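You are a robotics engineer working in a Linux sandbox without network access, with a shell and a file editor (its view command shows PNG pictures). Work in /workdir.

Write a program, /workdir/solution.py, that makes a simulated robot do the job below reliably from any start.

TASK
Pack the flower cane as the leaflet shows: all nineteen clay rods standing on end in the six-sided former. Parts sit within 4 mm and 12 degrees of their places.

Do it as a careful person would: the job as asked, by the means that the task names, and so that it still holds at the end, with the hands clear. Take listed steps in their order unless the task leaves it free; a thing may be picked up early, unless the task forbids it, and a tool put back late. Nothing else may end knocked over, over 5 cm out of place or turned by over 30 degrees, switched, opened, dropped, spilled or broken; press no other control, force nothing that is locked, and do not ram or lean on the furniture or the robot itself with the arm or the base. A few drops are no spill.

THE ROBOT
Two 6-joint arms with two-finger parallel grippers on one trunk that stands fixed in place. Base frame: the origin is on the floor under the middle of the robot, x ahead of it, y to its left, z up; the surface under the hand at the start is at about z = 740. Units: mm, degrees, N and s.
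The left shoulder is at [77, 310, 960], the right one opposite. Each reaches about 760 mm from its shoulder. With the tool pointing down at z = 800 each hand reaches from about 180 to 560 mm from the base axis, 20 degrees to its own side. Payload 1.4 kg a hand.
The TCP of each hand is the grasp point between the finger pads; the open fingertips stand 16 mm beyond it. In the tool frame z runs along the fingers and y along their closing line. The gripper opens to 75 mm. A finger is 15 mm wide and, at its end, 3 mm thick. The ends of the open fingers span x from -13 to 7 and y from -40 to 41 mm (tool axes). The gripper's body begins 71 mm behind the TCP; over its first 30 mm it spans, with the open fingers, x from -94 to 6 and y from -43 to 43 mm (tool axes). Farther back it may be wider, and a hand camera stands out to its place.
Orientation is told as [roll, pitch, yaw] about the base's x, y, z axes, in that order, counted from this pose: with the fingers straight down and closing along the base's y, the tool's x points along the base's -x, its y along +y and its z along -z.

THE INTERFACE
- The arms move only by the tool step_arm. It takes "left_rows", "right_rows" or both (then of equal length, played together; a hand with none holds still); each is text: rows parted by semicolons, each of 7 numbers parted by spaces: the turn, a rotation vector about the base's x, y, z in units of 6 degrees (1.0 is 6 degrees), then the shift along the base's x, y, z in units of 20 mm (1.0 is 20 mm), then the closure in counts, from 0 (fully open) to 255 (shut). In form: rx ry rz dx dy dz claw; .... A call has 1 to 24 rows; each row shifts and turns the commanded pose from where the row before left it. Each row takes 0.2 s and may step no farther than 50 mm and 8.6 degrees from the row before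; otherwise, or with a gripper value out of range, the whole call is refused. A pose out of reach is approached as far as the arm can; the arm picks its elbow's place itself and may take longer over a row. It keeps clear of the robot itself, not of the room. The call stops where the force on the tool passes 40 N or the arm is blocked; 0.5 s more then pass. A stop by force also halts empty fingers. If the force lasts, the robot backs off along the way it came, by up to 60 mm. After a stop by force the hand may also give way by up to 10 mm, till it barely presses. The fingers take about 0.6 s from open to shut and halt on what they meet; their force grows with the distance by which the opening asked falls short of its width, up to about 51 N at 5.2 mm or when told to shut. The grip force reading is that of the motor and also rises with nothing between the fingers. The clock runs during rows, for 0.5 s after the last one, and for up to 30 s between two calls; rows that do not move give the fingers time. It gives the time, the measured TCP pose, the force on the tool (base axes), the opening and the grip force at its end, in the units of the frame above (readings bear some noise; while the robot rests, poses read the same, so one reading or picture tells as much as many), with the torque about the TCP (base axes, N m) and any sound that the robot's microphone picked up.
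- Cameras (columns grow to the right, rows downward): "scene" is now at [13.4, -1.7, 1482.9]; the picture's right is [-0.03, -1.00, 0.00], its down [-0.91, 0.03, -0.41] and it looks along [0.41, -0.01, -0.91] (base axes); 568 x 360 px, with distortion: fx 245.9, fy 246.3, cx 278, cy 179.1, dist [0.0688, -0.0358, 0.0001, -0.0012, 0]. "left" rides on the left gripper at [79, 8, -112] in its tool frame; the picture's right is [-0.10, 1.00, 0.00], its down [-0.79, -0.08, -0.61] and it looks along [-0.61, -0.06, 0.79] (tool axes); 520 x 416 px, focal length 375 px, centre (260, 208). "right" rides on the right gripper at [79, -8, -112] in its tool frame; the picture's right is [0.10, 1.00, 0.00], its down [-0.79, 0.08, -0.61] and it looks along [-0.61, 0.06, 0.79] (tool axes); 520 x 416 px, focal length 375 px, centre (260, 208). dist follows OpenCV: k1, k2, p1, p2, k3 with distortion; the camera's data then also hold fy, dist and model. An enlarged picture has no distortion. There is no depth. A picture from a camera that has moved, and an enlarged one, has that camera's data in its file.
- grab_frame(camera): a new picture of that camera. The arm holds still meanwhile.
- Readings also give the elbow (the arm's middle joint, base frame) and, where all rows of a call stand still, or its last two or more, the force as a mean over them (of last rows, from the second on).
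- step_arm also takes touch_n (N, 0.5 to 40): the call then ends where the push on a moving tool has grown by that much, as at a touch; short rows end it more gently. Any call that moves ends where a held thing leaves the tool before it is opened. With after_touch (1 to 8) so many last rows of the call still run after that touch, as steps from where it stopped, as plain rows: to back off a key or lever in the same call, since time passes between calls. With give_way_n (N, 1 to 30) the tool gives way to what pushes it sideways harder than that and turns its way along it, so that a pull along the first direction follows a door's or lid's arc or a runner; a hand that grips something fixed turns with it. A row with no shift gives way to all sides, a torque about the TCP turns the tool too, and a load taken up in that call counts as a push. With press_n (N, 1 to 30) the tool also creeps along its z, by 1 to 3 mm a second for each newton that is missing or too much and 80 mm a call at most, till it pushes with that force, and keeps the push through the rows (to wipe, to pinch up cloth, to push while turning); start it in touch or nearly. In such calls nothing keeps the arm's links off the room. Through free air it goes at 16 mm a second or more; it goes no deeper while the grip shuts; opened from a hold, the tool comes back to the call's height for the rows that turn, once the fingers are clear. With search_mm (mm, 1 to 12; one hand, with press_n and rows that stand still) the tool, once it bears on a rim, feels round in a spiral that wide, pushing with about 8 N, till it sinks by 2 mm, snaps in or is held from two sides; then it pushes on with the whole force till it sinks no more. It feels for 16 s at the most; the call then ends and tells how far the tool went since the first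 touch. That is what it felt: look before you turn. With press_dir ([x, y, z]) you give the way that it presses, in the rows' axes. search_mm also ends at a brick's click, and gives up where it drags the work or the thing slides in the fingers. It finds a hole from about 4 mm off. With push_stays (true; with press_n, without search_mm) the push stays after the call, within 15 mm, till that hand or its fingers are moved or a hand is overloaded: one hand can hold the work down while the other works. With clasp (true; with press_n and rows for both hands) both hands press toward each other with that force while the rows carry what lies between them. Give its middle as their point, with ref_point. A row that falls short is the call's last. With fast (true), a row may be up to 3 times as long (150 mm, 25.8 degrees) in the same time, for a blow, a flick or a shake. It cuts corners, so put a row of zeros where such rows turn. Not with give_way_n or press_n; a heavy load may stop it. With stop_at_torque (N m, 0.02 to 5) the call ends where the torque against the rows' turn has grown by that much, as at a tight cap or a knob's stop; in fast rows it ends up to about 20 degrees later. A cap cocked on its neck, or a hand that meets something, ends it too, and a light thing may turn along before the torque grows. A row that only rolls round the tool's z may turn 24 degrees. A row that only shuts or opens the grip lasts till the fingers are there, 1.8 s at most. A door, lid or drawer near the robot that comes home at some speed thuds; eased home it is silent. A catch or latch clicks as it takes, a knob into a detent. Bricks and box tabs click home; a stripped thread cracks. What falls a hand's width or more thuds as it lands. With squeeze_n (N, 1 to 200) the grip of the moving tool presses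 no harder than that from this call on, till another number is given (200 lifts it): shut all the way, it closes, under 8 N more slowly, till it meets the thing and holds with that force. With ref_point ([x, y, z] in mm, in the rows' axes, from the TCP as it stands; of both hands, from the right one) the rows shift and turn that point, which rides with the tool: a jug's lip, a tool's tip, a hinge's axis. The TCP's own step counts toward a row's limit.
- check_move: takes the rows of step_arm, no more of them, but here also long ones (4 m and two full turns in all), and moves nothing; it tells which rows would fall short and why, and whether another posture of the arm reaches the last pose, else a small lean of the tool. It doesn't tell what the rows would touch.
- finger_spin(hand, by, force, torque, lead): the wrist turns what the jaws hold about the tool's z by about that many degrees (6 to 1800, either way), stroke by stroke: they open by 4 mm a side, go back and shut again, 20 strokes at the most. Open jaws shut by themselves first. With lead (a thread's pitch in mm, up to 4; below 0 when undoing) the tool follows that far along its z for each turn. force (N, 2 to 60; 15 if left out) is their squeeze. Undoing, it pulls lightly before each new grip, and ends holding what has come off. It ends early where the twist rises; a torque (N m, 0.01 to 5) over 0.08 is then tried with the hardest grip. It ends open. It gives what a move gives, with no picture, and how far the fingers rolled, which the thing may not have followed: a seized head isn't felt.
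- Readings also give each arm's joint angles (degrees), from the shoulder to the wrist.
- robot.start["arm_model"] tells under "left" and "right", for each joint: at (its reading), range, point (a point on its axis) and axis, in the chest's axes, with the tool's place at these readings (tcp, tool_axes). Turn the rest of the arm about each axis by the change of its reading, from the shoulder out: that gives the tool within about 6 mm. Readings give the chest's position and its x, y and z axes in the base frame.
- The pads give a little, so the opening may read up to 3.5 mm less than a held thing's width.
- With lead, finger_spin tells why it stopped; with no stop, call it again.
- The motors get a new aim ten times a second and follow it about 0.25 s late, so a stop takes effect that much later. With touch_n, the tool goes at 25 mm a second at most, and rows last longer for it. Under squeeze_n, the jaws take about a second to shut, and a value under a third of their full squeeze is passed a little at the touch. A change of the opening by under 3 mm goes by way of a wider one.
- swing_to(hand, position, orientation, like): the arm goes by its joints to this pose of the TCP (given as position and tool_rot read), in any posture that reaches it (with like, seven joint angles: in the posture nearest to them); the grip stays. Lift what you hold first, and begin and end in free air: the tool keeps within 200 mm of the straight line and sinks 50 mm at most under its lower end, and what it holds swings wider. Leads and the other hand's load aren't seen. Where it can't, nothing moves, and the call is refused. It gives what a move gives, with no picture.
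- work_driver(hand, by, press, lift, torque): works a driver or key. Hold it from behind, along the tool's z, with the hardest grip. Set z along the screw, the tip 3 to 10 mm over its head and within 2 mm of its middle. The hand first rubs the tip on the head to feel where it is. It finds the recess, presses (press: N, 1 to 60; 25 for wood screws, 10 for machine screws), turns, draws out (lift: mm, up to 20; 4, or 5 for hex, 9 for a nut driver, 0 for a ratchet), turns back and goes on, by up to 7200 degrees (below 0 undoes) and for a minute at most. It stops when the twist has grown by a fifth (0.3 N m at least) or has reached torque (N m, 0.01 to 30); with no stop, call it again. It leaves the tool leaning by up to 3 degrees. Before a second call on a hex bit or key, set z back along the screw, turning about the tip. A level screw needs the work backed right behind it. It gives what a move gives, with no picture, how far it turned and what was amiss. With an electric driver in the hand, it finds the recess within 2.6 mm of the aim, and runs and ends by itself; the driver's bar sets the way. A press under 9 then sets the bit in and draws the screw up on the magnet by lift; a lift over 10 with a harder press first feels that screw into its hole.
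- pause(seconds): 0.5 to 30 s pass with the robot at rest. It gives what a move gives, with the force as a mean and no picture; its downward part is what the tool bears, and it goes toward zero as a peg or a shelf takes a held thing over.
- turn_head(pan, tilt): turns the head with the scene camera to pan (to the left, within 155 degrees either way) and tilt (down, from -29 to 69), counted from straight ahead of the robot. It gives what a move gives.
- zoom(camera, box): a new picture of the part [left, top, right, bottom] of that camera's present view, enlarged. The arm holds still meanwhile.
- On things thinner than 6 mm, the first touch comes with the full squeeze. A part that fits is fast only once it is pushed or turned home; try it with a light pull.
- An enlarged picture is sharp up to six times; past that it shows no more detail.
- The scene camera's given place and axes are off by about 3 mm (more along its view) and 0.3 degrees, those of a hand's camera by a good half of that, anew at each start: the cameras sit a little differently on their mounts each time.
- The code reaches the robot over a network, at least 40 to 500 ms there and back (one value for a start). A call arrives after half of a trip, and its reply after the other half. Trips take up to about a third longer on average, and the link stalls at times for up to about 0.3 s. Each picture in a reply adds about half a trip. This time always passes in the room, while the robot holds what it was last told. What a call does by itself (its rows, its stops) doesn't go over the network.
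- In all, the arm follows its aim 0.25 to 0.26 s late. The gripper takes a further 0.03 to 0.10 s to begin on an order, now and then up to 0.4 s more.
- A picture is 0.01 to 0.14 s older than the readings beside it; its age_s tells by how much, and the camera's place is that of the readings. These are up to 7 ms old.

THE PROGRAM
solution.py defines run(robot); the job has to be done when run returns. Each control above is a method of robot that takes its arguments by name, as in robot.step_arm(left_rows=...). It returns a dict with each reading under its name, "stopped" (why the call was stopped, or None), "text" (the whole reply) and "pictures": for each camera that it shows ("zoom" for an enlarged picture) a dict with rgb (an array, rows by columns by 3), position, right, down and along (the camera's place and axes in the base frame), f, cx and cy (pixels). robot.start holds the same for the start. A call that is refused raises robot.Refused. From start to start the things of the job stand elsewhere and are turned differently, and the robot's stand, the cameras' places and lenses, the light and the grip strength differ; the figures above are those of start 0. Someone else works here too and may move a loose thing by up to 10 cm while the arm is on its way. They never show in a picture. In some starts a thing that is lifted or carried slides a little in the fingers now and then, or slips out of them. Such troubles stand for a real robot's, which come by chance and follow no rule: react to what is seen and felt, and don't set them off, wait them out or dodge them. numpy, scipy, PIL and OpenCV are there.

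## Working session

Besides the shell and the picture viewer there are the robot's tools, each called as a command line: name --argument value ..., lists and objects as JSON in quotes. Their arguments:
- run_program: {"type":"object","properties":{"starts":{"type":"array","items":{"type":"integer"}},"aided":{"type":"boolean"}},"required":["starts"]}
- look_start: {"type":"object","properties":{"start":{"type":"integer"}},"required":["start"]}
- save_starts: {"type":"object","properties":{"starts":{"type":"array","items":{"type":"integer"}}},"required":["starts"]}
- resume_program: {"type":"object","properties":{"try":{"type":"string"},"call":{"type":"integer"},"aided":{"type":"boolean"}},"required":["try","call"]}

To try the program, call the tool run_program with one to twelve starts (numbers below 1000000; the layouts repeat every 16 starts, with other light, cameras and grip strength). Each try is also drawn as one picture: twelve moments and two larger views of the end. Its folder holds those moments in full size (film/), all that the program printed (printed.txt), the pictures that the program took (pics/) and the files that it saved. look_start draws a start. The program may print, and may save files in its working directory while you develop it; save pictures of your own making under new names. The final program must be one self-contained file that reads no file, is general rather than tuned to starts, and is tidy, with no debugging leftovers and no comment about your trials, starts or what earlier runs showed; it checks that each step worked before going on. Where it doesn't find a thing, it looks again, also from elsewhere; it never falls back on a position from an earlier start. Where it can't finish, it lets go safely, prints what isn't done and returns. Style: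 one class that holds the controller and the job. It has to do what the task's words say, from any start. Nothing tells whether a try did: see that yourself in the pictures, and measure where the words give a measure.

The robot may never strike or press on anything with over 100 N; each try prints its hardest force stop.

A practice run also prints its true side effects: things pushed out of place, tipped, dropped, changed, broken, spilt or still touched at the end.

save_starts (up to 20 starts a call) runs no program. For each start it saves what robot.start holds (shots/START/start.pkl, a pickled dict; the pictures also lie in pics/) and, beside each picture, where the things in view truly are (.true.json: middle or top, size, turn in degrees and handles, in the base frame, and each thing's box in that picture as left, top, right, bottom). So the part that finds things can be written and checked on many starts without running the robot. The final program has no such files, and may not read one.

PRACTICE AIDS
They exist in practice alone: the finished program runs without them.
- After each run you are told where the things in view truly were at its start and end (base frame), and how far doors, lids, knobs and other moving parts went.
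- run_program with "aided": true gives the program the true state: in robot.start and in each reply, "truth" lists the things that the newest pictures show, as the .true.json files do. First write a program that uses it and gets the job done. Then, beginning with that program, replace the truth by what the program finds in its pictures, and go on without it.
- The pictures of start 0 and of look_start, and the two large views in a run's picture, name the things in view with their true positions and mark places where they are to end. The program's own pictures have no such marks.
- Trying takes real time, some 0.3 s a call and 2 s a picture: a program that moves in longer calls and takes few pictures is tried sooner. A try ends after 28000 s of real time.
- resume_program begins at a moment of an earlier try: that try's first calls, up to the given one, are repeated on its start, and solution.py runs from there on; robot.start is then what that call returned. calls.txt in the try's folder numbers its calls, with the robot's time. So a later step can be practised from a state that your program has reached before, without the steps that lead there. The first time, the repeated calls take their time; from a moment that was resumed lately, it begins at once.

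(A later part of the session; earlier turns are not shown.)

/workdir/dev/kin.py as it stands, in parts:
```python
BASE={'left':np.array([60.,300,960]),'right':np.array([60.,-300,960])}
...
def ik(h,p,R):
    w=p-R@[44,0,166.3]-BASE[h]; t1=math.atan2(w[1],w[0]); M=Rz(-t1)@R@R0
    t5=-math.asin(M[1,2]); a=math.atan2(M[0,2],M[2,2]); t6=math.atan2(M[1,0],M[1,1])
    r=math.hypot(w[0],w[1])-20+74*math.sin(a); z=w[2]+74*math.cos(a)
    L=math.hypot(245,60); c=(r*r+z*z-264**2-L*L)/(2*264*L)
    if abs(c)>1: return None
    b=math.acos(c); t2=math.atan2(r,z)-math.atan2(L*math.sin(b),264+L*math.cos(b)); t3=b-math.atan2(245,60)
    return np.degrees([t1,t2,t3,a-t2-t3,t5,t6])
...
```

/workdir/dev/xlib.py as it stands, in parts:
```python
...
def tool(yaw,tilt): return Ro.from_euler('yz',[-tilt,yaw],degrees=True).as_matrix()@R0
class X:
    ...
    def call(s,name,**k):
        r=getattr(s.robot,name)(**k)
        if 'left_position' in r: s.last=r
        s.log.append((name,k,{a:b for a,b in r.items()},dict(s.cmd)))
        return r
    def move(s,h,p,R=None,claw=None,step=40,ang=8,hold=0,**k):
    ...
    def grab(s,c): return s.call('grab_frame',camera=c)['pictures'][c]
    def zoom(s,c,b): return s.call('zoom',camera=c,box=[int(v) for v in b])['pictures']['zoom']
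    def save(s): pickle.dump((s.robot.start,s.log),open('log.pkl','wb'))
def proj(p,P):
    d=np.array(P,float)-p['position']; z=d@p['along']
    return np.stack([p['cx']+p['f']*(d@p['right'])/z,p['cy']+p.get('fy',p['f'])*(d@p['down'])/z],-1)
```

```bash
cd /workdir; cat dev/v1.py; cat dev/e5.py
```

```text
import cv2
TABLE_Z=740.; FLOOR_Z=748.
def pose(R=None,p=(0,0,0)):
    T=np.eye(4); T[:3,3]=p
    if R is not None: T[:3,:3]=R
    return T
def inv(T): return pose(T[:3,:3].T,-T[:3,:3].T@T[:3,3])
def apply(T,X): return X@T[:3,:3].T+T[:3,3]
def expv(v): return cv2.Rodrigues(np.array(v,float))[0]
def logv(R): return Ro.from_matrix(R).as_rotvec()
def inset(P,c):
    E=np.roll(P,-1,0)-P; n=np.c_[E[:,1],-E[:,0]]; n/=np.linalg.norm(n,axis=1)[:,None]
    m=np.roll(n,1,0); return P-c*(n+m)/(1+(n*m).sum(1))[:,None]
def hexagon(a,ph=0): t=np.radians(np.arange(6)*60+ph); return a/math.cos(math.pi/6)*np.c_[np.cos(t),np.sin(t)]
def ring(P,z): return np.c_[P,np.full(len(P),z)]
from scipy.spatial import ConvexHull
def planes(V):
    e=ConvexHull(V).equations; return e[np.unique(e.round(4),axis=0,return_index=True)[1]]
def hidden(F,eye,X,margin=0.05):
    a=F[:,:3]@eye+F[:,3]+margin; b=X@F[:,:3].T+F[:,3]+margin
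    with np.errstate(divide='ignore',invalid='ignore'): t=a/(a-b)
    tin=np.where((a>0)&(b<=0),t,0).max(1); tout=np.where((a<=0)&(b>0),t,1).min(1)
    return ~((a>0)&(b>0)).any(1)&(tin<tout)
def marks(a,b,n1,n2,kind,step,trim):
    L=np.linalg.norm(b-a); t=(b-a)/L; m=int((L-2*trim)/step)+1
    if L<2*trim: return []
    s=L/2+(np.arange(m)-(m-1)/2)*step
    return [np.r_[a+t*k,t,n1,n2,kind] for k in s]
OUTLINE,CREASE,LINE,STEP=range(4)
def former_model(ai=45.2,ao=53.1,h=15.85,c=1.5,w=74.6):
    Hi,Ho=hexagon(ai),hexagon(ao);M=[];S=[];up=np.array([0,0,1.])
    for i in range(6):
        j=(i+1)%6;P=np.array([Hi[i],Ho[i],Ho[j],Hi[j]])
        S.append(planes(np.vstack([ring(P,0),ring(P,h-c),ring(inset(P,c),h)])))
        n=Rz(np.radians(60*i+30))[:,0]
        for H,s in((Ho,1),(Hi,-1)):
            a,b=ring(H[[i,j]],0);sl=(s*n+up)/2**.5
            M+=marks(a,b,s*n,-up,OUTLINE,2.5,3)+marks(a+up*(h-c),b+up*(h-c),s*n,sl,CREASE,2.5,3)
            M+=marks(a+up*h-s*n*c,b+up*h-s*n*c,sl,up,OUTLINE,2.5,4)
    for i in range(4):
        R=Rz(i*np.pi/2);n=R[:,0]
        M+=marks(R@[w-.3,-w,-.3],R@[w-.3,w,-.3],n,up,OUTLINE,3,5)
    return dict(marks=np.array(M),solids=S)
FORMER=former_model()
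def view(p):
    R=np.array([p['right'],p['down'],p['along']]).T; u,_,v=np.linalg.svd(R)
    return dict(T=pose(u@v,p['position']),f=np.array([p['f'],p.get('fy',p['f'])]),c=np.array([p['cx'],p['cy']])-.5,dist=np.array(p.get('dist',np.zeros(5)),float),
                rgb=p['rgb'],img=cv2.GaussianBlur(p['rgb'].astype(np.float32),(0,0),.6))
def pix(v,X):
    x=X[...,:2]/np.maximum(X[...,2:],1e-3)
    if v['dist'].any():
        k1,k2,p1,p2,k3=v['dist'];r=np.minimum((x*x).sum(-1,keepdims=True),2.2);xy=x[...,:1]*x[...,1:]
        x=x*(1+r*(k1+r*(k2+r*k3)))+np.concatenate([2*p1*xy+p2*(r+2*x[...,:1]**2),p1*(r+2*x[...,1:]**2)+2*p2*xy],-1)
    return x*v['f']+v['c']
def sample(img,uv,border=cv2.BORDER_REPLICATE):
    uv=uv.astype(np.float32); return cv2.remap(img,uv[...,0],uv[...,1],cv2.INTER_LINEAR,borderMode=border)
def profile(img,uv,n,rad):
    s=np.arange(-rad,rad+1); t=np.c_[-n[:,1],n[:,0]]
    return sum(sample(img,uv[:,None]+k*t[:,None]+s[None,:,None]*n[:,None]) for k in(-1.5,0,1.5))/3
def peak(G,W,rad):
    s=np.arange(-rad,rad+1); C=G[:,1:-1]; S=C*W*((C>=G[:,2:])&(C>G[:,:-2]))
    k=np.argmax(S*np.exp(-.5*(s/rad)**2),1); i=np.arange(len(k))
    a,b,c=G[i,k],G[i,k+1],G[i,k+2]
    return s[k]+np.clip(.5*(a-c)/np.minimum(a-2*b+c,-1e-6),-1,1),S[i,k]
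def visible(v,body,T,blockers=()):
    M=body['marks'];eye=inv(T)[:3,3];d=eye-M[:,:3];d/=np.linalg.norm(d,axis=1)[:,None]
    a,b=(d*M[:,6:9]).sum(1),(d*M[:,9:12]).sum(1);k=M[:,12]
    ok=np.where(k==OUTLINE,(a*b<0),np.where(k==CREASE,(np.maximum(a,b)>0)&((b>0)|(a>0)),a>.2))
    M=M[ok];X=apply(T,M[:,:3]);uv=pix(v,X)
    ok=(uv>4).all(1)&(uv<np.array(v['rgb'].shape[1::-1])-5).all(1)&(X[:,2]>20)
    for F in body['solids']: ok&=~hidden(F,eye,M[:,:3])
    for F,Tb in blockers:
        Ti=inv(Tb);ok&=~hidden(F,Ti[:3,3],apply(Ti,X),-.5)
    M,X,uv=M[ok],X[ok],uv[ok];t=pix(v,X+M[:,3:6]@T[:3,:3].T*.1)-uv
    return M,uv,np.c_[t[:,1],-t[:,0]]/np.maximum(np.linalg.norm(t,axis=1),1e-9)[:,None]
def track(views,body,T,radii,prior,blockers=()):
    T0=T
    for rad in radii:
        obs=[];tot=0
        for v in views:
            M,uv,n=visible(v,body,T,blockers);tot+=len(M)
            if not len(M): continue
            P=profile(v['img'],uv,n,rad+2);G=np.linalg.norm(P[:,2:]-P[:,:-2],axis=2)/2
            o,w=peak(G,1,rad);ok=w>3
            obs.append((v,M[ok,:3],uv[ok]+o[ok,None]*n[ok],n[ok],np.minimum(w[ok]/20,1)))
        for it in range(5):
            J=[];r=[];W=[]
            for v,X,u,n,w in obs:
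                Xc=apply(T,X);g=np.c_[n*v['f'],-(n*v['f']*Xc[:,:2]).sum(1)/Xc[:,2]]/Xc[:,2:]
                J.append(np.c_[g,np.cross(Xc-T[:3,3],g)]);r.append(((u-pix(v,Xc))*n).sum(1));W.append(w)
            J,r,W=np.vstack(J),np.concatenate(r),np.concatenate(W)
            sc=max(rad*.5*.7**it*.6,.25);W=W/(1+(r/sc)**2)**2/(sc*sc*8)
            e=np.r_[T0[:3,3]-T[:3,3],logv(T0[:3,:3]@T[:3,:3].T)]
            H=J.T@(J*W[:,None]);d=np.linalg.solve(H+prior,J.T@(W*r)+prior@e)
            T=pose(expv(d[3:])@T[:3,:3],T[:3,3]+d[:3])
    return T,H,(np.abs(r)<.7).sum()/tot,obs
def find_former(v):
    xs=np.arange(200,760,2.);ys=np.arange(-450,450,2.);G=np.stack(np.meshgrid(xs,ys,[FLOOR_Z+12],indexing='ij'),-1)[:,:,0]
    I=np.log(sample(v['img'],pix(v,apply(inv(v['T']),G))).mean(2)+10)
    k=np.arange(-44,45)*2.;P=np.stack(np.meshgrid(k,k,indexing='ij'),-1);best=(-9,)
    for a in np.radians(np.arange(-90,90,5)):
        Q=P@Rz(a)[:2,:2];r=(Q@hexagon(1,30).T*math.cos(math.pi/6)).max(2)
        wall=(r>46)&(r<52);plate=(r>58)&(np.abs(Q).max(2)<66);K=np.float32(wall/wall.sum()-plate/plate.sum())
        S=cv2.filter2D(I,-1,K);i,j=np.unravel_index(S.argmax(),S.shape)
        if S[i,j]>best[0]: best=(S[i,j],pose(Rz(a),[xs[i],ys[j],FLOOR_Z]))
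    return best
def info(sp,sr): return np.diag(np.r_[np.ones(3)/sp**2,np.ones(3)/np.radians(sr)**2])
def lock_former(v,T):
    M,uv,n=visible(v,FORMER,T); g=v['img'].mean(2)
    gx,gy=[cv2.GaussianBlur(cv2.Sobel(np.log(g+15),cv2.CV_32F,*d),(0,0),1.5) for d in((1,0),(0,1))]
    c=pix(v,T[:3,3]);sh=np.stack(np.meshgrid(*[np.arange(-48,49,2.)]*2),-1).reshape(-1,1,2);best=[]
    for a in np.radians(np.arange(-8,8.1,2)):
      for s in(.95,1,1.05):
        R=expv(a*T[:3,2]);T2=pose(R@T[:3,:3],T[:3,3]*s);M,uv,n=visible(v,FORMER,T2);uv,n=uv[::2],n[::2]
        S=np.minimum(np.abs(sample(gx,uv+sh,0)*n[:,0]+sample(gy,uv+sh,0)*n[:,1]),1.2).mean(1);k=S.argmax()
        u=(c+sh[k,0]-v['c'])/v['f'];d0=T[:3,3]/np.linalg.norm(T[:3,3]);d1=np.r_[u,1]/np.linalg.norm(np.r_[u,1])
        best.append((S[k],pose(expv(np.cross(d0,d1)))@T2))
    return max(best,key=lambda b:b[0])[1]
def run(robot):
    x=X(robot); h='right'
    def rows(qs,**k):
        out=[]
        for q in qs:
            p,R=fk(h,q); p0,Ra=x.cmd[h]
            rv=np.degrees(Ro.from_matrix(R@Ra.T).as_rotvec())
            out.append(' '.join('%.5f'%v for v in [*(rv/6),*((p-p0)/20)])+' %d'%x.claw[h]); x.cmd[h]=(p,R)
        return x.call('step_arm',**{h+'_rows':';'.join(out)},**k)
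    x.call('turn_head',pan=0,tilt=55)
    x.move(h,[400,-200,930],tool(20,10))
    x.move(h,[480,-40,830],tool(30,10),claw=170,hold=6)
    q0=ik(h,*x.cmd[h])
    A=np.array([.9,2.6,2.6,2.6,2.2,2.2])
    seq=np.r_[np.arange(0,1,.05),np.arange(1,-1,-.05),np.arange(-1,1,.05),np.arange(1,0,-.1)]
    for i,s in enumerate(seq):
        q=q0+A*s*np.array([1,1,-1,1,1,1])
        rows([q,q])
        if i%4==0: x.grab(h)
    rng=np.random.default_rng(0)
    D=np.array([.6,2.4,2.0,1.8,1.2,1.2])
    for i in range(12):
        q=q0+rng.normal(size=6)*.7
        k=np.arange(22); w=(1-k/22*.8)*(np.where(k%2,1,-1) if i<6 else np.where((k//2)%2,1,-1))
        rows([q+D*a*np.array([1,1,-1,1,1,1])*1.3 for a in w]+[q,q])
        x.grab(h)
    x.save()
```

View /workdir/start0/pics/000_scene.png

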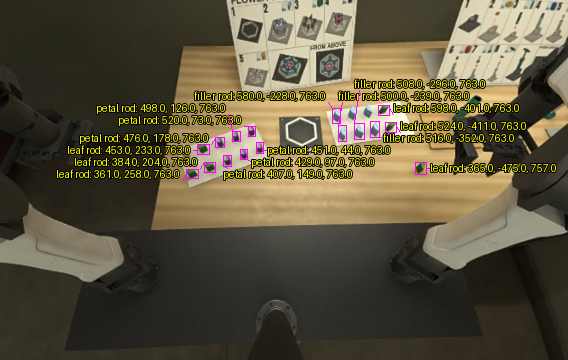

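```bash
cd /workdir; for d in runs/*; do echo $d; ls $d; ls $d/pics | tr '\n' ' ' | cut -c1-600; echo; done; cat tmp/mo.py; cat tmp/plot.py; cat dev/e1.py
```

```text
runs/002_start1
pics
000_left.json 000_left.png 000_right.json 000_right.png 000_scene.json 000_scene.png 

runs/003_start0
calls.txt
film
film.png
pics
printed.txt
solution.py
000_left.json 000_left.png 000_right.json 000_right.png 000_scene.json 000_scene.png 002_scene.json 002_scene.png 003_zoom.json 003_zoom.png 004_zoom.json 004_zoom.png 005_zoom.json 005_zoom.png 006_zoom.json 006_zoom.png 007_zoom.json 007_zoom.png 008_zoom.json 008_zoom.png 009_zoom.json 009_zoom.png 010_zoom.json 010_zoom.png 

runs/004_start10
calls.txt
film
film.png
log.pkl
pics
printed.txt
solution.py
000_left.json 000_left.png 000_right.json 000_right.png 000_scene.json 000_scene.png 003_right.json 003_right.png 015_right.json 015_right.png 016_zoom.json 016_zoom.png 019_right.json 019_right.png 020_zoom.json 020_zoom.png 022_zoom.json 022_zoom.png 024_right.json 024_right.png 026_zoom.json 026_zoom.png 027_zoom.json 027_zoom.png 028_zoom.json 028_zoom.png 030_right.json 030_right.png 031_zoom.json 031_zoom.png 035_left.json 035_left.png 036_zoom.json 036_zoom.png 

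runs/005_start10
calls.txt
film
film.png
log.pkl
pics
printed.txt
solution.py
000_left.json 000_left.png 000_right.json 000_right.png 000_scene.json 000_scene.png 002_scene.json 002_scene.png 003_zoom.json 003_zoom.png 004_zoom.json 004_zoom.png 005_zoom.json 005_zoom.png 006_zoom.json 006_zoom.png 007_zoom.json 007_zoom.png 014_right.json 014_right.png 015_zoom.json 015_zoom.png 016_zoom.json 016_zoom.png 

runs/006_start10
calls.txt
film
film.png
log.pkl
pics
printed.txt
solution.py
000_left.json 000_left.png 000_right.json 000_right.png 000_scene.json 000_scene.png 005_scene.json 005_scene.png 006_zoom.json 006_zoom.png 011_right.json 011_right.png 012_zoom.json 012_zoom.png 015_right.json 015_right.png 016_zoom.json 016_zoom.png 020_right.json 020_right.png 021_zoom.json 021_zoom.png 024_right.json 024_right.png 025_zoom.json 025_zoom.png 029_right.json 029_right.png 030_zoom.json 030_zoom.png 035_left.json 035_left.png 036_zoom.json 036_zoom.png 040_left.json 040_left.png 041_zoom.json 041_zoom.png 045_left.json 045_left.png 046_zoom.json 046_zoom.png 049_left.json 049

runs/007_start7
calls.txt
film
film.png
log.pkl
pics
printed.txt
solution.py
000_left.json 000_left.png 000_right.json 000_right.png 000_scene.json 000_scene.png 004_left.json 004_left.png 005_zoom.json 005_zoom.png 009_left.json 009_left.png 010_zoom.json 010_zoom.png 013_left.json 013_left.png 014_zoom.json 014_zoom.png 018_left.json 018_left.png 019_zoom.json 019_zoom.png 022_left.json 022_left.png 023_zoom.json 023_zoom.png 027_left.json 027_left.png 028_zoom.json 028_zoom.png 031_left.json 031_left.png 032_zoom.json 032_zoom.png 

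runs/007_start8
calls.txt
film
film.png
log.pkl
pics
printed.txt
solution.py
000_left.json 000_left.png 000_right.json 000_right.png 000_scene.json 000_scene.png 004_right.json 004_right.png 005_zoom.json 005_zoom.png 009_right.json 009_right.png 010_zoom.json 010_zoom.png 014_right.json 014_right.png 015_zoom.json 015_zoom.png 019_right.json 019_right.png 020_zoom.json 020_zoom.png 023_right.json 023_right.png 025_zoom.json 025_zoom.png 028_right.json 028_right.png 029_zoom.json 029_zoom.png 033_right.json 033_right.png 034_zoom.json 034_zoom.png 

runs/008_start10
calls.txt
film
film.png
log.pkl
pics
printed.txt
solution.py
000_left.json 000_left.png 000_right.json 000_right.png 000_scene.json 000_scene.png 006_right.json 006_right.png 012_right.json 012_right.png 017_right.json 017_right.png 023_right.json 023_right.png 029_right.json 029_right.png 035_right.json 035_right.png 041_right.json 041_right.png 047_right.json 047_right.png 053_right.json 053_right.png 059_right.json 059_right.png 064_right.json 064_right.png 070_right.json 070_right.png 076_right.json 076_right.png 082_right.json 082_right.png 088_right.json 088_right.png 094_right.json 094_right.png 099_right.json 099_right.png 105_right.json 105_rig

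import sys
from PIL import Image
def mont(files,out,cols=2,scale=1.0):
    ims=[Image.open(f).convert('RGB') for f in files]
    w=max(i.width for i in ims);h=max(i.height for i in ims)
    rows=(len(ims)+cols-1)//cols
    M=Image.new('RGB',(w*cols,h*rows))
    for k,i in enumerate(ims): M.paste(i,((k%cols)*w,(k//cols)*h))
    if scale!=1: M=M.resize((int(M.width*scale),int(M.height*scale)),Image.LANCZOS)
    M.save(out)
if __name__=='__main__':
    mont(sys.argv[4:],sys.argv[1],int(sys.argv[2]),float(sys.argv[3]))
import numpy as np,cv2
def plot(series,w=520,h=360,title=''):
    im=np.full((h,w,3),255,np.uint8)
    X=np.concatenate([np.asarray(s[0],float) for s in series]);Y=np.concatenate([np.asarray(s[1],float) for s in series])
    x0,x1,y0,y1=np.nanmin(X),np.nanmax(X)+1e-9,np.nanmin(Y),np.nanmax(Y)+1e-9
    f=lambda x,y:(int(45+(x-x0)/(x1-x0)*(w-55)),int(h-25-(y-y0)/(y1-y0)*(h-45)))
    for v in np.linspace(y0,y1,6):
        cv2.line(im,f(x0,v),f(x1,v),(225,225,225));cv2.putText(im,'%.2f'%v,(0,f(x0,v)[1]+4),0,.38,(0,0,0))
    for v in np.linspace(x0,x1,6):
        cv2.line(im,f(v,y0),f(v,y1),(225,225,225));cv2.putText(im,'%.2f'%v,(f(v,y0)[0]-18,h-8),0,.38,(0,0,0))
    for s,c in zip(series,[(220,0,0),(0,140,0),(0,0,220),(200,120,0),(150,0,150),(0,150,150)]*5):
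        P=[f(a,b) for a,b in zip(s[0],s[1]) if np.isfinite(b)]
        for a in P: cv2.circle(im,a,2,c,-1)
        if len(s)<3:
            for a,b in zip(P,P[1:]): cv2.line(im,a,b,c,1,cv2.LINE_AA)
    cv2.putText(im,title,(50,14),0,.5,(0,0,0));return im
def grid(ims,cols,fn):
    from PIL import Image
    while len(ims)%cols: ims.append(np.zeros_like(ims[0]))
    Image.fromarray(np.vstack([np.hstack(ims[i:i+cols]) for i in range(0,len(ims),cols)])).save(fn)
def run(robot):
    x=X(robot)
    r=x.move('right',[400,-200,930],tool(20,10))
    print(r['text'])
    r=x.move('right',[440,-50,850],tool(30,0))
    x.grab('right')
    x.move('right',[440,-50,850],tool(30,0))
    x.move('right',[440,-50,850],tool(30,0),hold=5)
    x.move('right',[442,-50,850],tool(30,0))
    x.move('right',[444,-50,850],tool(30,0))
    x.move('right',[446,-50,850],tool(30,0))
    x.move('right',[444,-50,850],tool(30,0))
    x.move('right',[442,-50,850],tool(30,0))
    x.move('right',[440,-50,850],tool(30,0))
    x.move('right',[440,-50,820],tool(30,0))
    x.grab('right')
    x.zoom('right',[130,104,390,312])
    x.move('right',[440,-50,820],tool(30,0),claw=200,hold=4)
    x.grab('right')
    x.zoom('right',[195,130,325,234])
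    x.move('right',[440,-50,820],tool(30,0),claw=255,hold=4)
    x.zoom('right',[195,130,325,234])
    x.move('right',[480,-130,900],tool(0,30),claw=0)
    p=x.grab('right')
    for P in ([640,-160,800],[660,-160,830],[640,-80,800]):
        u=proj(p,P); x.zoom('right',[u[0]-65,u[1]-52,u[0]+65,u[1]+52])
    x.move('right',[430,-260,870],tool(0,-15))
    x.grab('right')
    x.zoom('right',[130,104,390,312])
    x.move('right',[300,-400,950],tool(0,0))
    x.move('left',[430,160,870],tool(0,-15))
    x.grab('left')
    x.zoom('left',[130,104,390,312])
    x.save()
```

```bash
cd /workdir; python3 tmp/mo.py tmp/a.png 3 1 runs/004_start10/pics/{015_right,016_zoom,022_zoom,026_zoom,027_zoom,028_zoom,030_right,031_zoom,036_zoom}.png; python3 tmp/mo.py tmp/b.png 3 1 runs/005_start10/pics/{002_scene,003_zoom,004_zoom,005_zoom,006_zoom,007_zoom,014_right,015_zoom,016_zoom}.png
```

```text
(no output)
```

View /workdir/tmp/a.png

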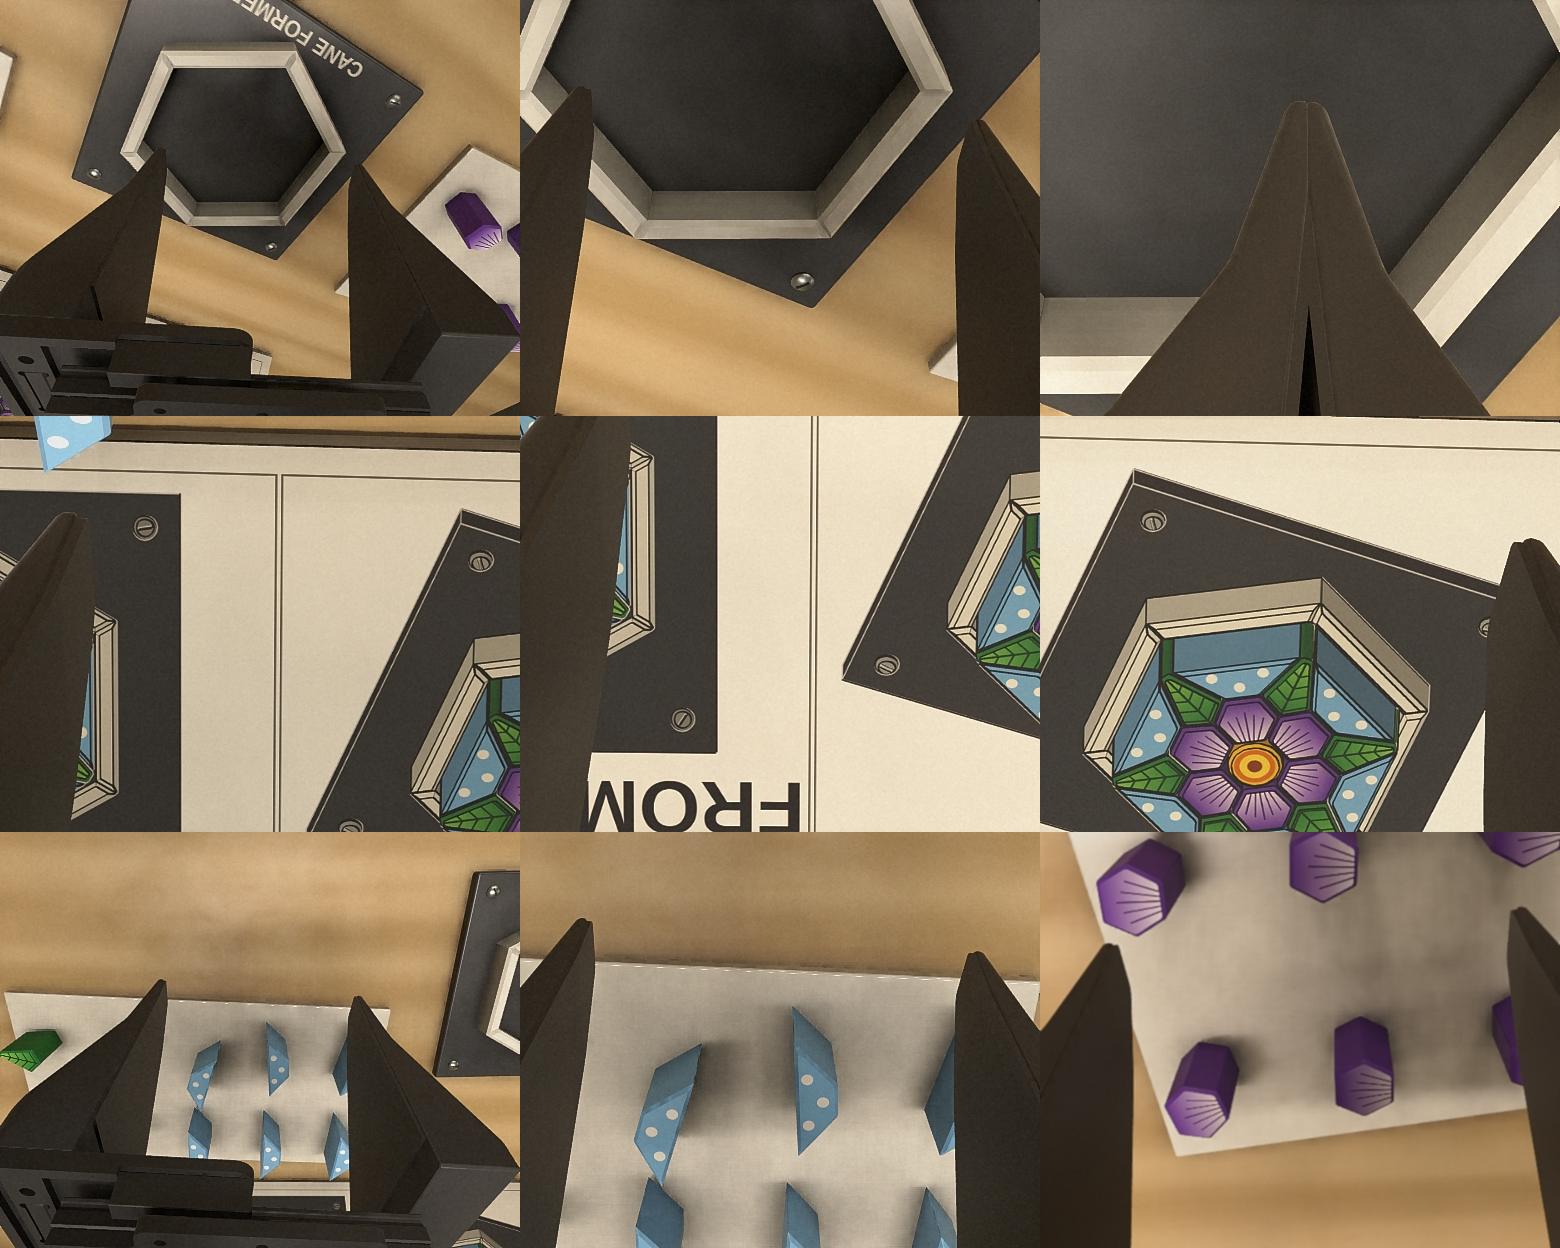

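View /workdir/tmp/b.png

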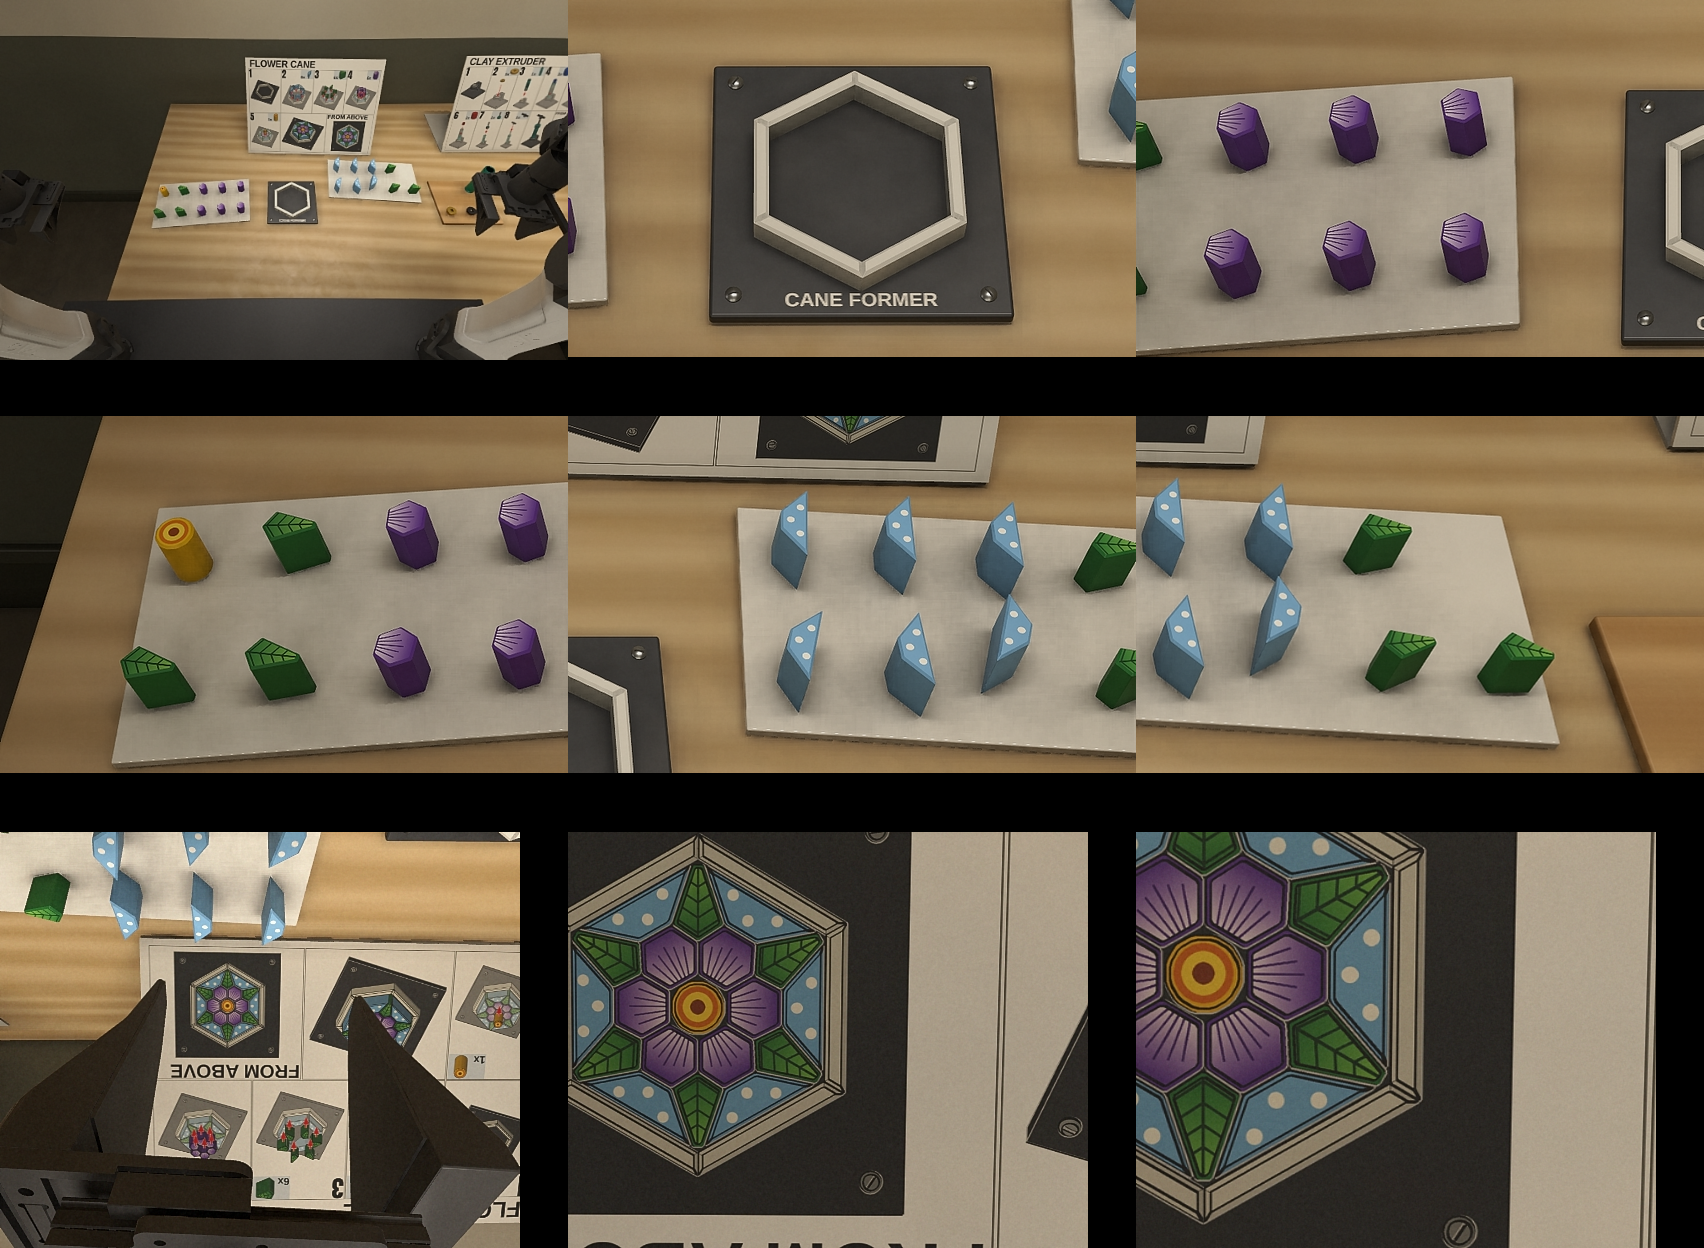

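```bash
cd /workdir; cat > dev/e6.py <<'EOF'
def run(robot):
    import time
    print('wall',time.time())
    x=X(robot)
    x.move('left',[170,520,1000],tool(40,0)); x.move('right',[170,-520,1000],tool(-40,0))
    x.call('turn_head',pan=0,tilt=57)
    p=x.grab('scene')
    things={}
    def note():
        for t in x.log[-1][2].get('truth',[]): things[json.dumps(t.get('middle',t.get('top')))]=t
    import json
    note()
    for P in ([570,400,760],[570,0,760],[570,-400,760],[320,380,760],[320,0,760],[320,-380,760]):
        u=proj(p,P); x.zoom('scene',[u[0]-95,u[1]-60,u[0]+95,u[1]+60]); note()
    T=list(things.values()); print(T[0])
    def pos(t): return np.array(t.get('middle',t.get('top')),float)
    rng=np.random.default_rng(int(abs(p['f'])*100))
    for h,names in (('right',['filler','leaf']),('left',['petal','centre'])):
        for n in names:
            C=[t for t in T if n in t['name'] and 'rod' in t['name']]
            if not C: continue
            t=min(C,key=lambda t:abs(np.linalg.norm((pos(t)-BASE[h])[:2])-470)); P=pos(t); d=P-BASE[h]
            yaw=math.degrees(math.atan2(d[1],d[0]))+rng.uniform(-35,35); tilt=rng.uniform(0,30)
            while ik(h,P+[15*math.cos(math.radians(yaw)),15*math.sin(math.radians(yaw)),130],tool(yaw,tilt)) is None and tilt<40: tilt+=3
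            x.move(h,P+[0,0,130],tool(yaw,tilt),claw=120)
            x.move(h,P+[0,0,65],tool(yaw,tilt),hold=3)
            x.grab(h); x.zoom(h,[130,50,390,258])
            x.move(h,P+[0,0,130],tool(yaw,tilt))
        s=1 if h=='left' else -1
        x.move(h,[270,s*200,900],tool(-s*20,0),claw=0)
        x.move(h,[270,s*100,860],tool(-s*20,0),claw=0,hold=3); x.grab(h)
        x.move(h,[270,s*100,860],tool(-s*20,0),claw=180,hold=4); x.grab(h)
        x.move(h,[270,s*400,950],tool(0,0))
    x.save()
    print('wall',time.time())
EOF
cat dev/xlib.py dev/kin.py dev/e6.py > solution.py; python3 -c "
import json;print(open('shots/0/pics/'+[f for f in __import__('os').listdir('shots/0/pics') if 'true' in f][0]).read()[:700])"
```

```text
{"time_s": 0.0, "things": [{"name": "petal rod", "centre": [451.0, 44.0, 763.0], "size": [19.0, 22.0, 34.0], "yaw": -76.0, "tilt": 0, "foot_top_z": [746.0, 780.0], "box": [256, 142, 263, 153]}, {"name": "petal rod", "centre": [429.0, 97.0, 763.0], "size": [19.0, 22.0, 34.0], "yaw": -79.0, "tilt": 0, "foot_top_z": [746.0, 780.0], "box": [240, 149, 247, 159]}, {"name": "petal rod", "centre": [407.0, 149.0, 763.0], "size": [19.0, 22.0, 34.0], "yaw": -78.0, "tilt": 0, "foot_top_z": [746.0, 780.0], "box": [223, 155, 231, 166]}, {"name": "petal rod", "centre": [520.0, 73.0, 763.0], "size": [19.0, 22.0, 34.0], "yaw": -58.0, "tilt": 0, "foot_top_z": [746.0, 780.0], "box": [248, 126, 255, 136]}, {"na
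```

run_program --starts '[2,3,14,12]' --aided true

```text
start 2: the program crashed; ended at 8 s after 10 calls; force stops 0; side effects: none; picture: runs/009_start2/film.png
truly, at the start (base frame, mm): petal rod middle [361.0, 76.0, 763.0], turned -124.0 degrees; petal rod middle [386.0, 127.0, 763.0], turned -127.0 degrees; petal rod middle [410.0, 179.0, 763.0], turned -126.0 degrees; petal rod middle [429.0, 44.0, 763.0], turned -106.0 degrees; petal rod middle [453.0, 95.0, 763.0], turned -123.0 degrees; petal rod middle [478.0, 147.0, 763.0], turned -118.0 degrees; leaf rod middle [435.0, 232.0, 763.0], turned -127.0 degrees; leaf rod middle [503.0, 200.0, 763.0], turned -118.0 degrees; leaf rod middle [460.0, 285.0, 763.0], turned -127.0 degrees; leaf rod middle [333.0, -375.0, 763.0], turned -53.0 degrees; leaf rod middle [400.0, -341.0, 763.0], turned -64.0 degrees; leaf rod middle [360.0, -428.0, 763.0], turned -76.0 degrees; filler rod middle [242.0, -229.0, 763.0], turned -27.0 degrees; filler rod middle [280.0, -272.0, 763.0], turned -58.0 degrees; filler rod middle [306.0, -323.0, 763.0], turned -70.0 degrees; filler rod middle [325.0, -185.0, 763.0], turned -66.0 degrees
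truly, at the end (base frame, mm): petal rod middle [361.0, 76.0, 763.0], turned -124.0 degrees; petal rod middle [386.0, 127.0, 763.0], turned -127.0 degrees; petal rod middle [410.0, 179.0, 763.0], turned -126.0 degrees; petal rod middle [429.0, 44.0, 763.0], turned -106.0 degrees; petal rod middle [453.0, 95.0, 763.0], turned -123.0 degrees; petal rod middle [478.0, 147.0, 763.0], turned -118.0 degrees; leaf rod middle [435.0, 232.0, 763.0], turned -127.0 degrees; leaf rod middle [503.0, 200.0, 763.0], turned -118.0 degrees; leaf rod middle [460.0, 285.0, 763.0], turned -127.0 degrees; leaf rod middle [333.0, -375.0, 763.0], turned -53.0 degrees; leaf rod middle [400.0, -341.0, 763.0], turned -64.0 degrees; leaf rod middle [360.0, -428.0, 763.0], turned -76.0 degrees; filler rod middle [242.0, -229.0, 763.0], turned -27.0 degrees; filler rod middle [280.0, -272.0, 763.0], turned -58.0 degrees; filler rod middle [306.0, -323.0, 763.0], turned -70.0 degrees; filler rod middle [325.0, -185.0, 763.0], turned -66.0 degrees
wall 1798057727.7631934
left t 1.6 cmd [ 170.  520. 1000.] err [-0.1  1.2 -5.4] [ 0.5  0.5 -1.6] F [-1.2, -1.0, -0.9] gap 75.1 0.0 q [-59.4, 3.2, 0.0, 98.0, 78.7, 90.8, -21.0] None []
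right t 4.3 cmd [ 170. -520. 1000.] err [ 0.   3.5 -1.6] [-0.8  0.3 -1.2] F [-1.9, 1.6, -1.3] gap 75.1 0.0 q [-59.4, 2.2, 0.0, 98.1, 79.1, 90.7, -18.2] None []
{'name': 'filler rod', 'centre': [325.0, -185.0, 763.0], 'size': [14.0, 45.0, 34.0], 'yaw': -66.0, 'tilt': 0, 'foot_top_z': [746.0, 780.0]}
  r = _umath_linalg.det(a, signature=signature)
Traceback (most recent call last):
  File "solution.py", line 89, in run
    x.move(h,P+[0,0,130],tool(yaw,tilt),claw=120)
    ~~~~~~^^^^^^^^^^^^^^^^^^^^^^^^^^^^^^^^^^^^^^^
  File "solution.py", line 20, in move
    rv=np.degrees(Ro.from_matrix(R@Ra.T).as_rotvec()); d=p-p0
                  ~~~~~~~~~~~~~~^^^^^^^^
  File "scipy/spatial/transform/_rotation.pyx", line 1159, in scipy.spatial.transform._rotation.Rotation.from_matrix
numpy.linalg.LinAlgError: SVD did not converge

start 3: the program crashed; ended at 6 s after 10 calls; force stops 0; side effects: none; picture: runs/009_start3/film.png
truly, at the start (base frame, mm): petal rod middle [523.0, 90.0, 763.0], turned -97.0 degrees; petal rod middle [522.0, 147.0, 763.0], turned -100.0 degrees; petal rod middle [521.0, 204.0, 763.0], turned -99.0 degrees; petal rod middle [598.0, 91.0, 763.0], turned -79.0 degrees; petal rod middle [597.0, 148.0, 763.0], turned -97.0 degrees; petal rod middle [596.0, 205.0, 763.0], turned -92.0 degrees; leaf rod middle [519.0, 263.0, 763.0], turned -100.0 degrees; leaf rod middle [595.0, 264.0, 763.0], turned -91.0 degrees; leaf rod middle [518.0, 322.0, 763.0], turned -101.0 degrees; leaf rod middle [408.0, -376.0, 763.0], turned -72.0 degrees; leaf rod middle [482.0, -366.0, 763.0], turned -83.0 degrees; leaf rod middle [385.0, -450.0, 763.0], turned -172.0 degrees; filler rod middle [383.0, -205.0, 763.0], turned -94.0 degrees;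 filler rod middle [391.0, -261.0, 763.0], turned -77.0 degrees; filler rod middle [399.0, -318.0, 763.0], turned -89.0 degrees; filler rod middle [462.0, -194.0, 763.0], turned -85.0 degrees
truly, at the end (base frame, mm): petal rod middle [523.0, 90.0, 763.0], turned -97.0 degrees; petal rod middle [522.0, 147.0, 763.0], turned -100.0 degrees; petal rod middle [521.0, 204.0, 763.0], turned -99.0 degrees; petal rod middle [598.0, 91.0, 763.0], turned -79.0 degrees; petal rod middle [597.0, 148.0, 763.0], turned -97.0 degrees; petal rod middle [596.0, 205.0, 763.0], turned -92.0 degrees; leaf rod middle [519.0, 263.0, 763.0], turned -100.0 degrees; leaf rod middle [595.0, 264.0, 763.0], turned -91.0 degrees; leaf rod middle [518.0, 322.0, 763.0], turned -101.0 degrees; leaf rod middle [408.0, -376.0, 763.0], turned -72.0 degrees; leaf rod middle [482.0, -366.0, 763.0], turned -83.0 degrees; leaf rod middle [385.0, -450.0, 763.0], turned -172.0 degrees; filler rod middle [383.0, -205.0, 763.0], turned -94.0 degrees; filler rod middle [391.0, -261.0, 763.0], turned -77.0 degrees; filler rod middle [399.0, -318.0, 763.0], turned -89.0 degrees; filler rod middle [462.0, -194.0, 763.0], turned -85.0 degrees
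wall 1798057726.8015904
left t 1.6 cmd [ 170.  520. 1000.] err [ 0.8  3.2 -2.3] [-0.3  0.9 -1.6] F [1.0, 2.6, 1.1] gap 75.1 0.1 q [-59.5, 4.5, 0.0, 96.0, 80.2, 90.6, -21.1] None []
right t 4.4 cmd [ 170. -520. 1000.] err [ 0.8  3.  -1.2] [-0.9  0.1 -1. ] F [-0.8, 1.5, -0.6] gap 75.1 0.0 q [-59.3, 2.2, 0.0, 98.0, 79.1, 90.6, -18.3] None []
{'name': 'filler rod', 'centre': [462.0, -194.0, 763.0], 'size': [14.0, 45.0, 34.0], 'yaw': -85.0, 'tilt': 0, 'foot_top_z': [746.0, 780.0]}
  r = _umath_linalg.det(a, signature=signature)
Traceback (most recent call last):
  File "solution.py", line 89, in run
    x.move(h,P+[0,0,130],tool(yaw,tilt),claw=120)
    ~~~~~~^^^^^^^^^^^^^^^^^^^^^^^^^^^^^^^^^^^^^^^
  File "solution.py", line 20, in move
    rv=np.degrees(Ro.from_matrix(R@Ra.T).as_rotvec()); d=p-p0
                  ~~~~~~~~~~~~~~^^^^^^^^
  File "scipy/spatial/transform/_rotation.pyx", line 1159, in scipy.spatial.transform._rotation.Rotation.from_matrix
numpy.linalg.LinAlgError: SVD did not converge

start 14: the program crashed; ended at 9 s after 10 calls; force stops 0; side effects: none; picture: runs/009_start14/film.png
truly, at the start (base frame, mm): petal rod middle [470.0, 225.0, 763.0], turned -102.0 degrees; petal rod middle [474.0, 282.0, 763.0], turned -105.0 degrees; petal rod middle [478.0, 338.0, 763.0], turned -104.0 degrees; petal rod middle [545.0, 220.0, 763.0], turned -84.0 degrees; petal rod middle [549.0, 277.0, 763.0], turned -101.0 degrees; petal rod middle [553.0, 334.0, 763.0], turned -97.0 degrees; leaf rod middle [482.0, 397.0, 763.0], turned -105.0 degrees; leaf rod middle [556.0, 392.0, 763.0], turned -96.0 degrees; leaf rod middle [485.0, 456.0, 763.0], turned -106.0 degrees; leaf rod middle [436.0, -248.0, 763.0], turned -78.0 degrees; leaf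 rod middle [511.0, -246.0, 763.0], turned -89.0 degrees; leaf rod middle [326.0, -301.0, 757.0], turned 72.0 degrees; filler rod middle [430.0, -75.0, 763.0], turned -100.0 degrees; filler rod middle [432.0, -132.0, 763.0], turned -83.0 degrees; filler rod middle [434.0, -189.0, 763.0], turned -95.0 degrees; filler rod middle [510.0, -72.0, 763.0], turned -91.0 degrees
truly, at the end (base frame, mm): petal rod middle [470.0, 225.0, 763.0], turned -102.0 degrees; petal rod middle [474.0, 282.0, 763.0], turned -105.0 degrees; petal rod middle [478.0, 338.0, 763.0], turned -104.0 degrees; petal rod middle [545.0, 220.0, 763.0], turned -84.0 degrees; petal rod middle [549.0, 277.0, 763.0], turned -101.0 degrees; petal rod middle [553.0, 334.0, 763.0], turned -97.0 degrees; leaf rod middle [482.0, 397.0, 763.0], turned -105.0 degrees; leaf rod middle [556.0, 392.0, 763.0], turned -96.0 degrees; leaf rod middle [485.0, 456.0, 763.0], turned -106.0 degrees; leaf rod middle [436.0, -248.0, 763.0], turned -78.0 degrees; leaf rod middle [511.0, -246.0, 763.0], turned -89.0 degrees; leaf rod middle [326.0, -301.0, 757.0], turned 72.0 degrees; filler rod middle [430.0, -75.0, 763.0], turned -100.0 degrees; filler rod middle [432.0, -132.0, 763.0], turned -83.0 degrees; filler rod middle [434.0, -189.0, 763.0], turned -95.0 degrees; filler rod middle [510.0, -72.0, 763.0], turned -91.0 degrees
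wall 1798057728.5022418
left t 1.7 cmd [ 170.  520. 1000.] err [3.5 6.9 2.4] [ 1.   0.  -2.6] F [0.4, 2.3, 1.7] gap 75.1 0.0 q [-59.4, 4.1, 0.0, 95.1, 79.9, 90.5, -22.0] None []
right t 3.6 cmd [ 170. -520. 1000.] err [0.7 0.8 0.9] [-1.3  0.  -0.3] F [-1.3, 1.5, -1.7] gap 75.1 0.0 q [-59.4, 2.2, 0.0, 97.5, 79.2, 90.6, -19.1] None []
{'name': 'filler rod', 'centre': [510.0, -72.0, 763.0], 'size': [14.0, 45.0, 34.0], 'yaw': -91.0, 'tilt': 0, 'foot_top_z': [746.0, 780.0]}
  r = _umath_linalg.det(a, signature=signature)
Traceback (most recent call last):
  File "solution.py", line 89, in run
    x.move(h,P+[0,0,130],tool(yaw,tilt),claw=120)
    ~~~~~~^^^^^^^^^^^^^^^^^^^^^^^^^^^^^^^^^^^^^^^
  File "solution.py", line 20, in move
    rv=np.degrees(Ro.from_matrix(R@Ra.T).as_rotvec()); d=p-p0
                  ~~~~~~~~~~~~~~^^^^^^^^
  File "scipy/spatial/transform/_rotation.pyx", line 1159, in scipy.spatial.transform._rotation.Rotation.from_matrix
numpy.linalg.LinAlgError: SVD did not converge

start 12: the program crashed; ended at 7 s after 10 calls; force stops 0; side effects: none; picture: runs/009_start12/film.png
truly, at the start (base frame, mm): petal rod middle [258.0, 41.0, 763.0], turned -123.0 degrees; petal rod middle [282.0, 92.0, 763.0], turned -126.0 degrees; petal rod middle [306.0, 144.0, 763.0], turned -125.0 degrees; petal rod middle [326.0, 9.0, 763.0], turned -106.0 degrees; petal rod middle [350.0, 61.0, 763.0], turned -123.0 degrees; petal rod middle [374.0, 112.0, 763.0], turned -118.0 degrees; leaf rod middle [331.0, 197.0, 763.0], turned -126.0 degrees; leaf rod middle [399.0, 166.0, 763.0], turned -117.0 degrees; leaf rod middle [356.0, 251.0, 763.0], turned -127.0 degrees; leaf rod middle [431.0, -411.0, 763.0], turned -93.0 degrees; leaf rod middle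 [504.0, -428.0, 763.0], turned -105.0 degrees; leaf rod middle [361.0, -432.0, 746.0], turned 58.0 degrees; filler rod middle [470.0, -242.0, 763.0], turned -115.0 degrees; filler rod middle [457.0, -298.0, 763.0], turned -98.0 degrees; filler rod middle [444.0, -353.0, 763.0], turned -111.0 degrees; filler rod middle [548.0, -261.0, 763.0], turned -107.0 degrees
truly, at the end (base frame, mm): petal rod middle [258.0, 41.0, 763.0], turned -123.0 degrees; petal rod middle [282.0, 92.0, 763.0], turned -126.0 degrees; petal rod middle [306.0, 144.0, 763.0], turned -125.0 degrees; petal rod middle [326.0, 9.0, 763.0], turned -106.0 degrees; petal rod middle [350.0, 61.0, 763.0], turned -123.0 degrees; petal rod middle [374.0, 112.0, 763.0], turned -118.0 degrees; leaf rod middle [331.0, 197.0, 763.0], turned -126.0 degrees; leaf rod middle [399.0, 166.0, 763.0], turned -117.0 degrees; leaf rod middle [356.0, 251.0, 763.0], turned -127.0 degrees; leaf rod middle [431.0, -411.0, 763.0], turned -93.0 degrees; leaf rod middle [504.0, -428.0, 763.0], turned -105.0 degrees; leaf rod middle [361.0, -432.0, 746.0], turned 58.0 degrees; filler rod middle [470.0, -242.0, 763.0], turned -115.0 degrees; filler rod middle [457.0, -298.0, 763.0], turned -98.0 degrees; filler rod middle [444.0, -353.0, 763.0], turned -111.0 degrees; filler rod middle [548.0, -261.0, 763.0], turned -107.0 degrees
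wall 1798057727.1837113
left t 3.0 cmd [ 170.  520. 1000.] err [ 0.5 -3.9 -2.1] [0.9 0.2 0.9] F [-1.9, -1.2, -1.2] gap 75.0 0.0 q [-59.2, 2.0, 0.0, 98.4, 78.9, 90.6, -18.3] None []
right t 4.6 cmd [ 170. -520. 1000.] err [ 2.3 -0.6 -8.6] [0.9 0.6 2.4] F [-0.2, -0.2, -1.0] gap 75.0 0.0 q [-59.2, 4.4, 0.0, 97.6, 79.1, 90.1, -21.5] None []
{'name': 'filler rod', 'centre': [548.0, -261.0, 763.0], 'size': [14.0, 45.0, 34.0], 'yaw': -107.0, 'tilt': 0, 'foot_top_z': [746.0, 780.0]}
  r = _umath_linalg.det(a, signature=signature)
Traceback (most recent call last):
  File "solution.py", line 89, in run
    x.move(h,P+[0,0,130],tool(yaw,tilt),claw=120)
    ~~~~~~^^^^^^^^^^^^^^^^^^^^^^^^^^^^^^^^^^^^^^^
  File "solution.py", line 20, in move
    rv=np.degrees(Ro.from_matrix(R@Ra.T).as_rotvec()); d=p-p0
                  ~~~~~~~~~~~~~~^^^^^^^^
  File "scipy/spatial/transform/_rotation.pyx", line 1159, in scipy.spatial.transform._rotation.Rotation.from_matrix
numpy.linalg.LinAlgError: SVD did not converge
```

```bash
cd /workdir; ls runs; grep wall runs/009*/printed.txt
```

```text
002_start1
003_start0
004_start10
005_start10
006_start10
007_start7
007_start8
008_start10
009_start12
009_start14
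009_start2
009_start3
runs/009_start12/printed.txt:wall 1798057727.1837113
runs/009_start14/printed.txt:wall 1798057728.5022418
runs/009_start2/printed.txt:wall 1798057727.7631934
runs/009_start3/printed.txt:wall 1798057726.8015904
```

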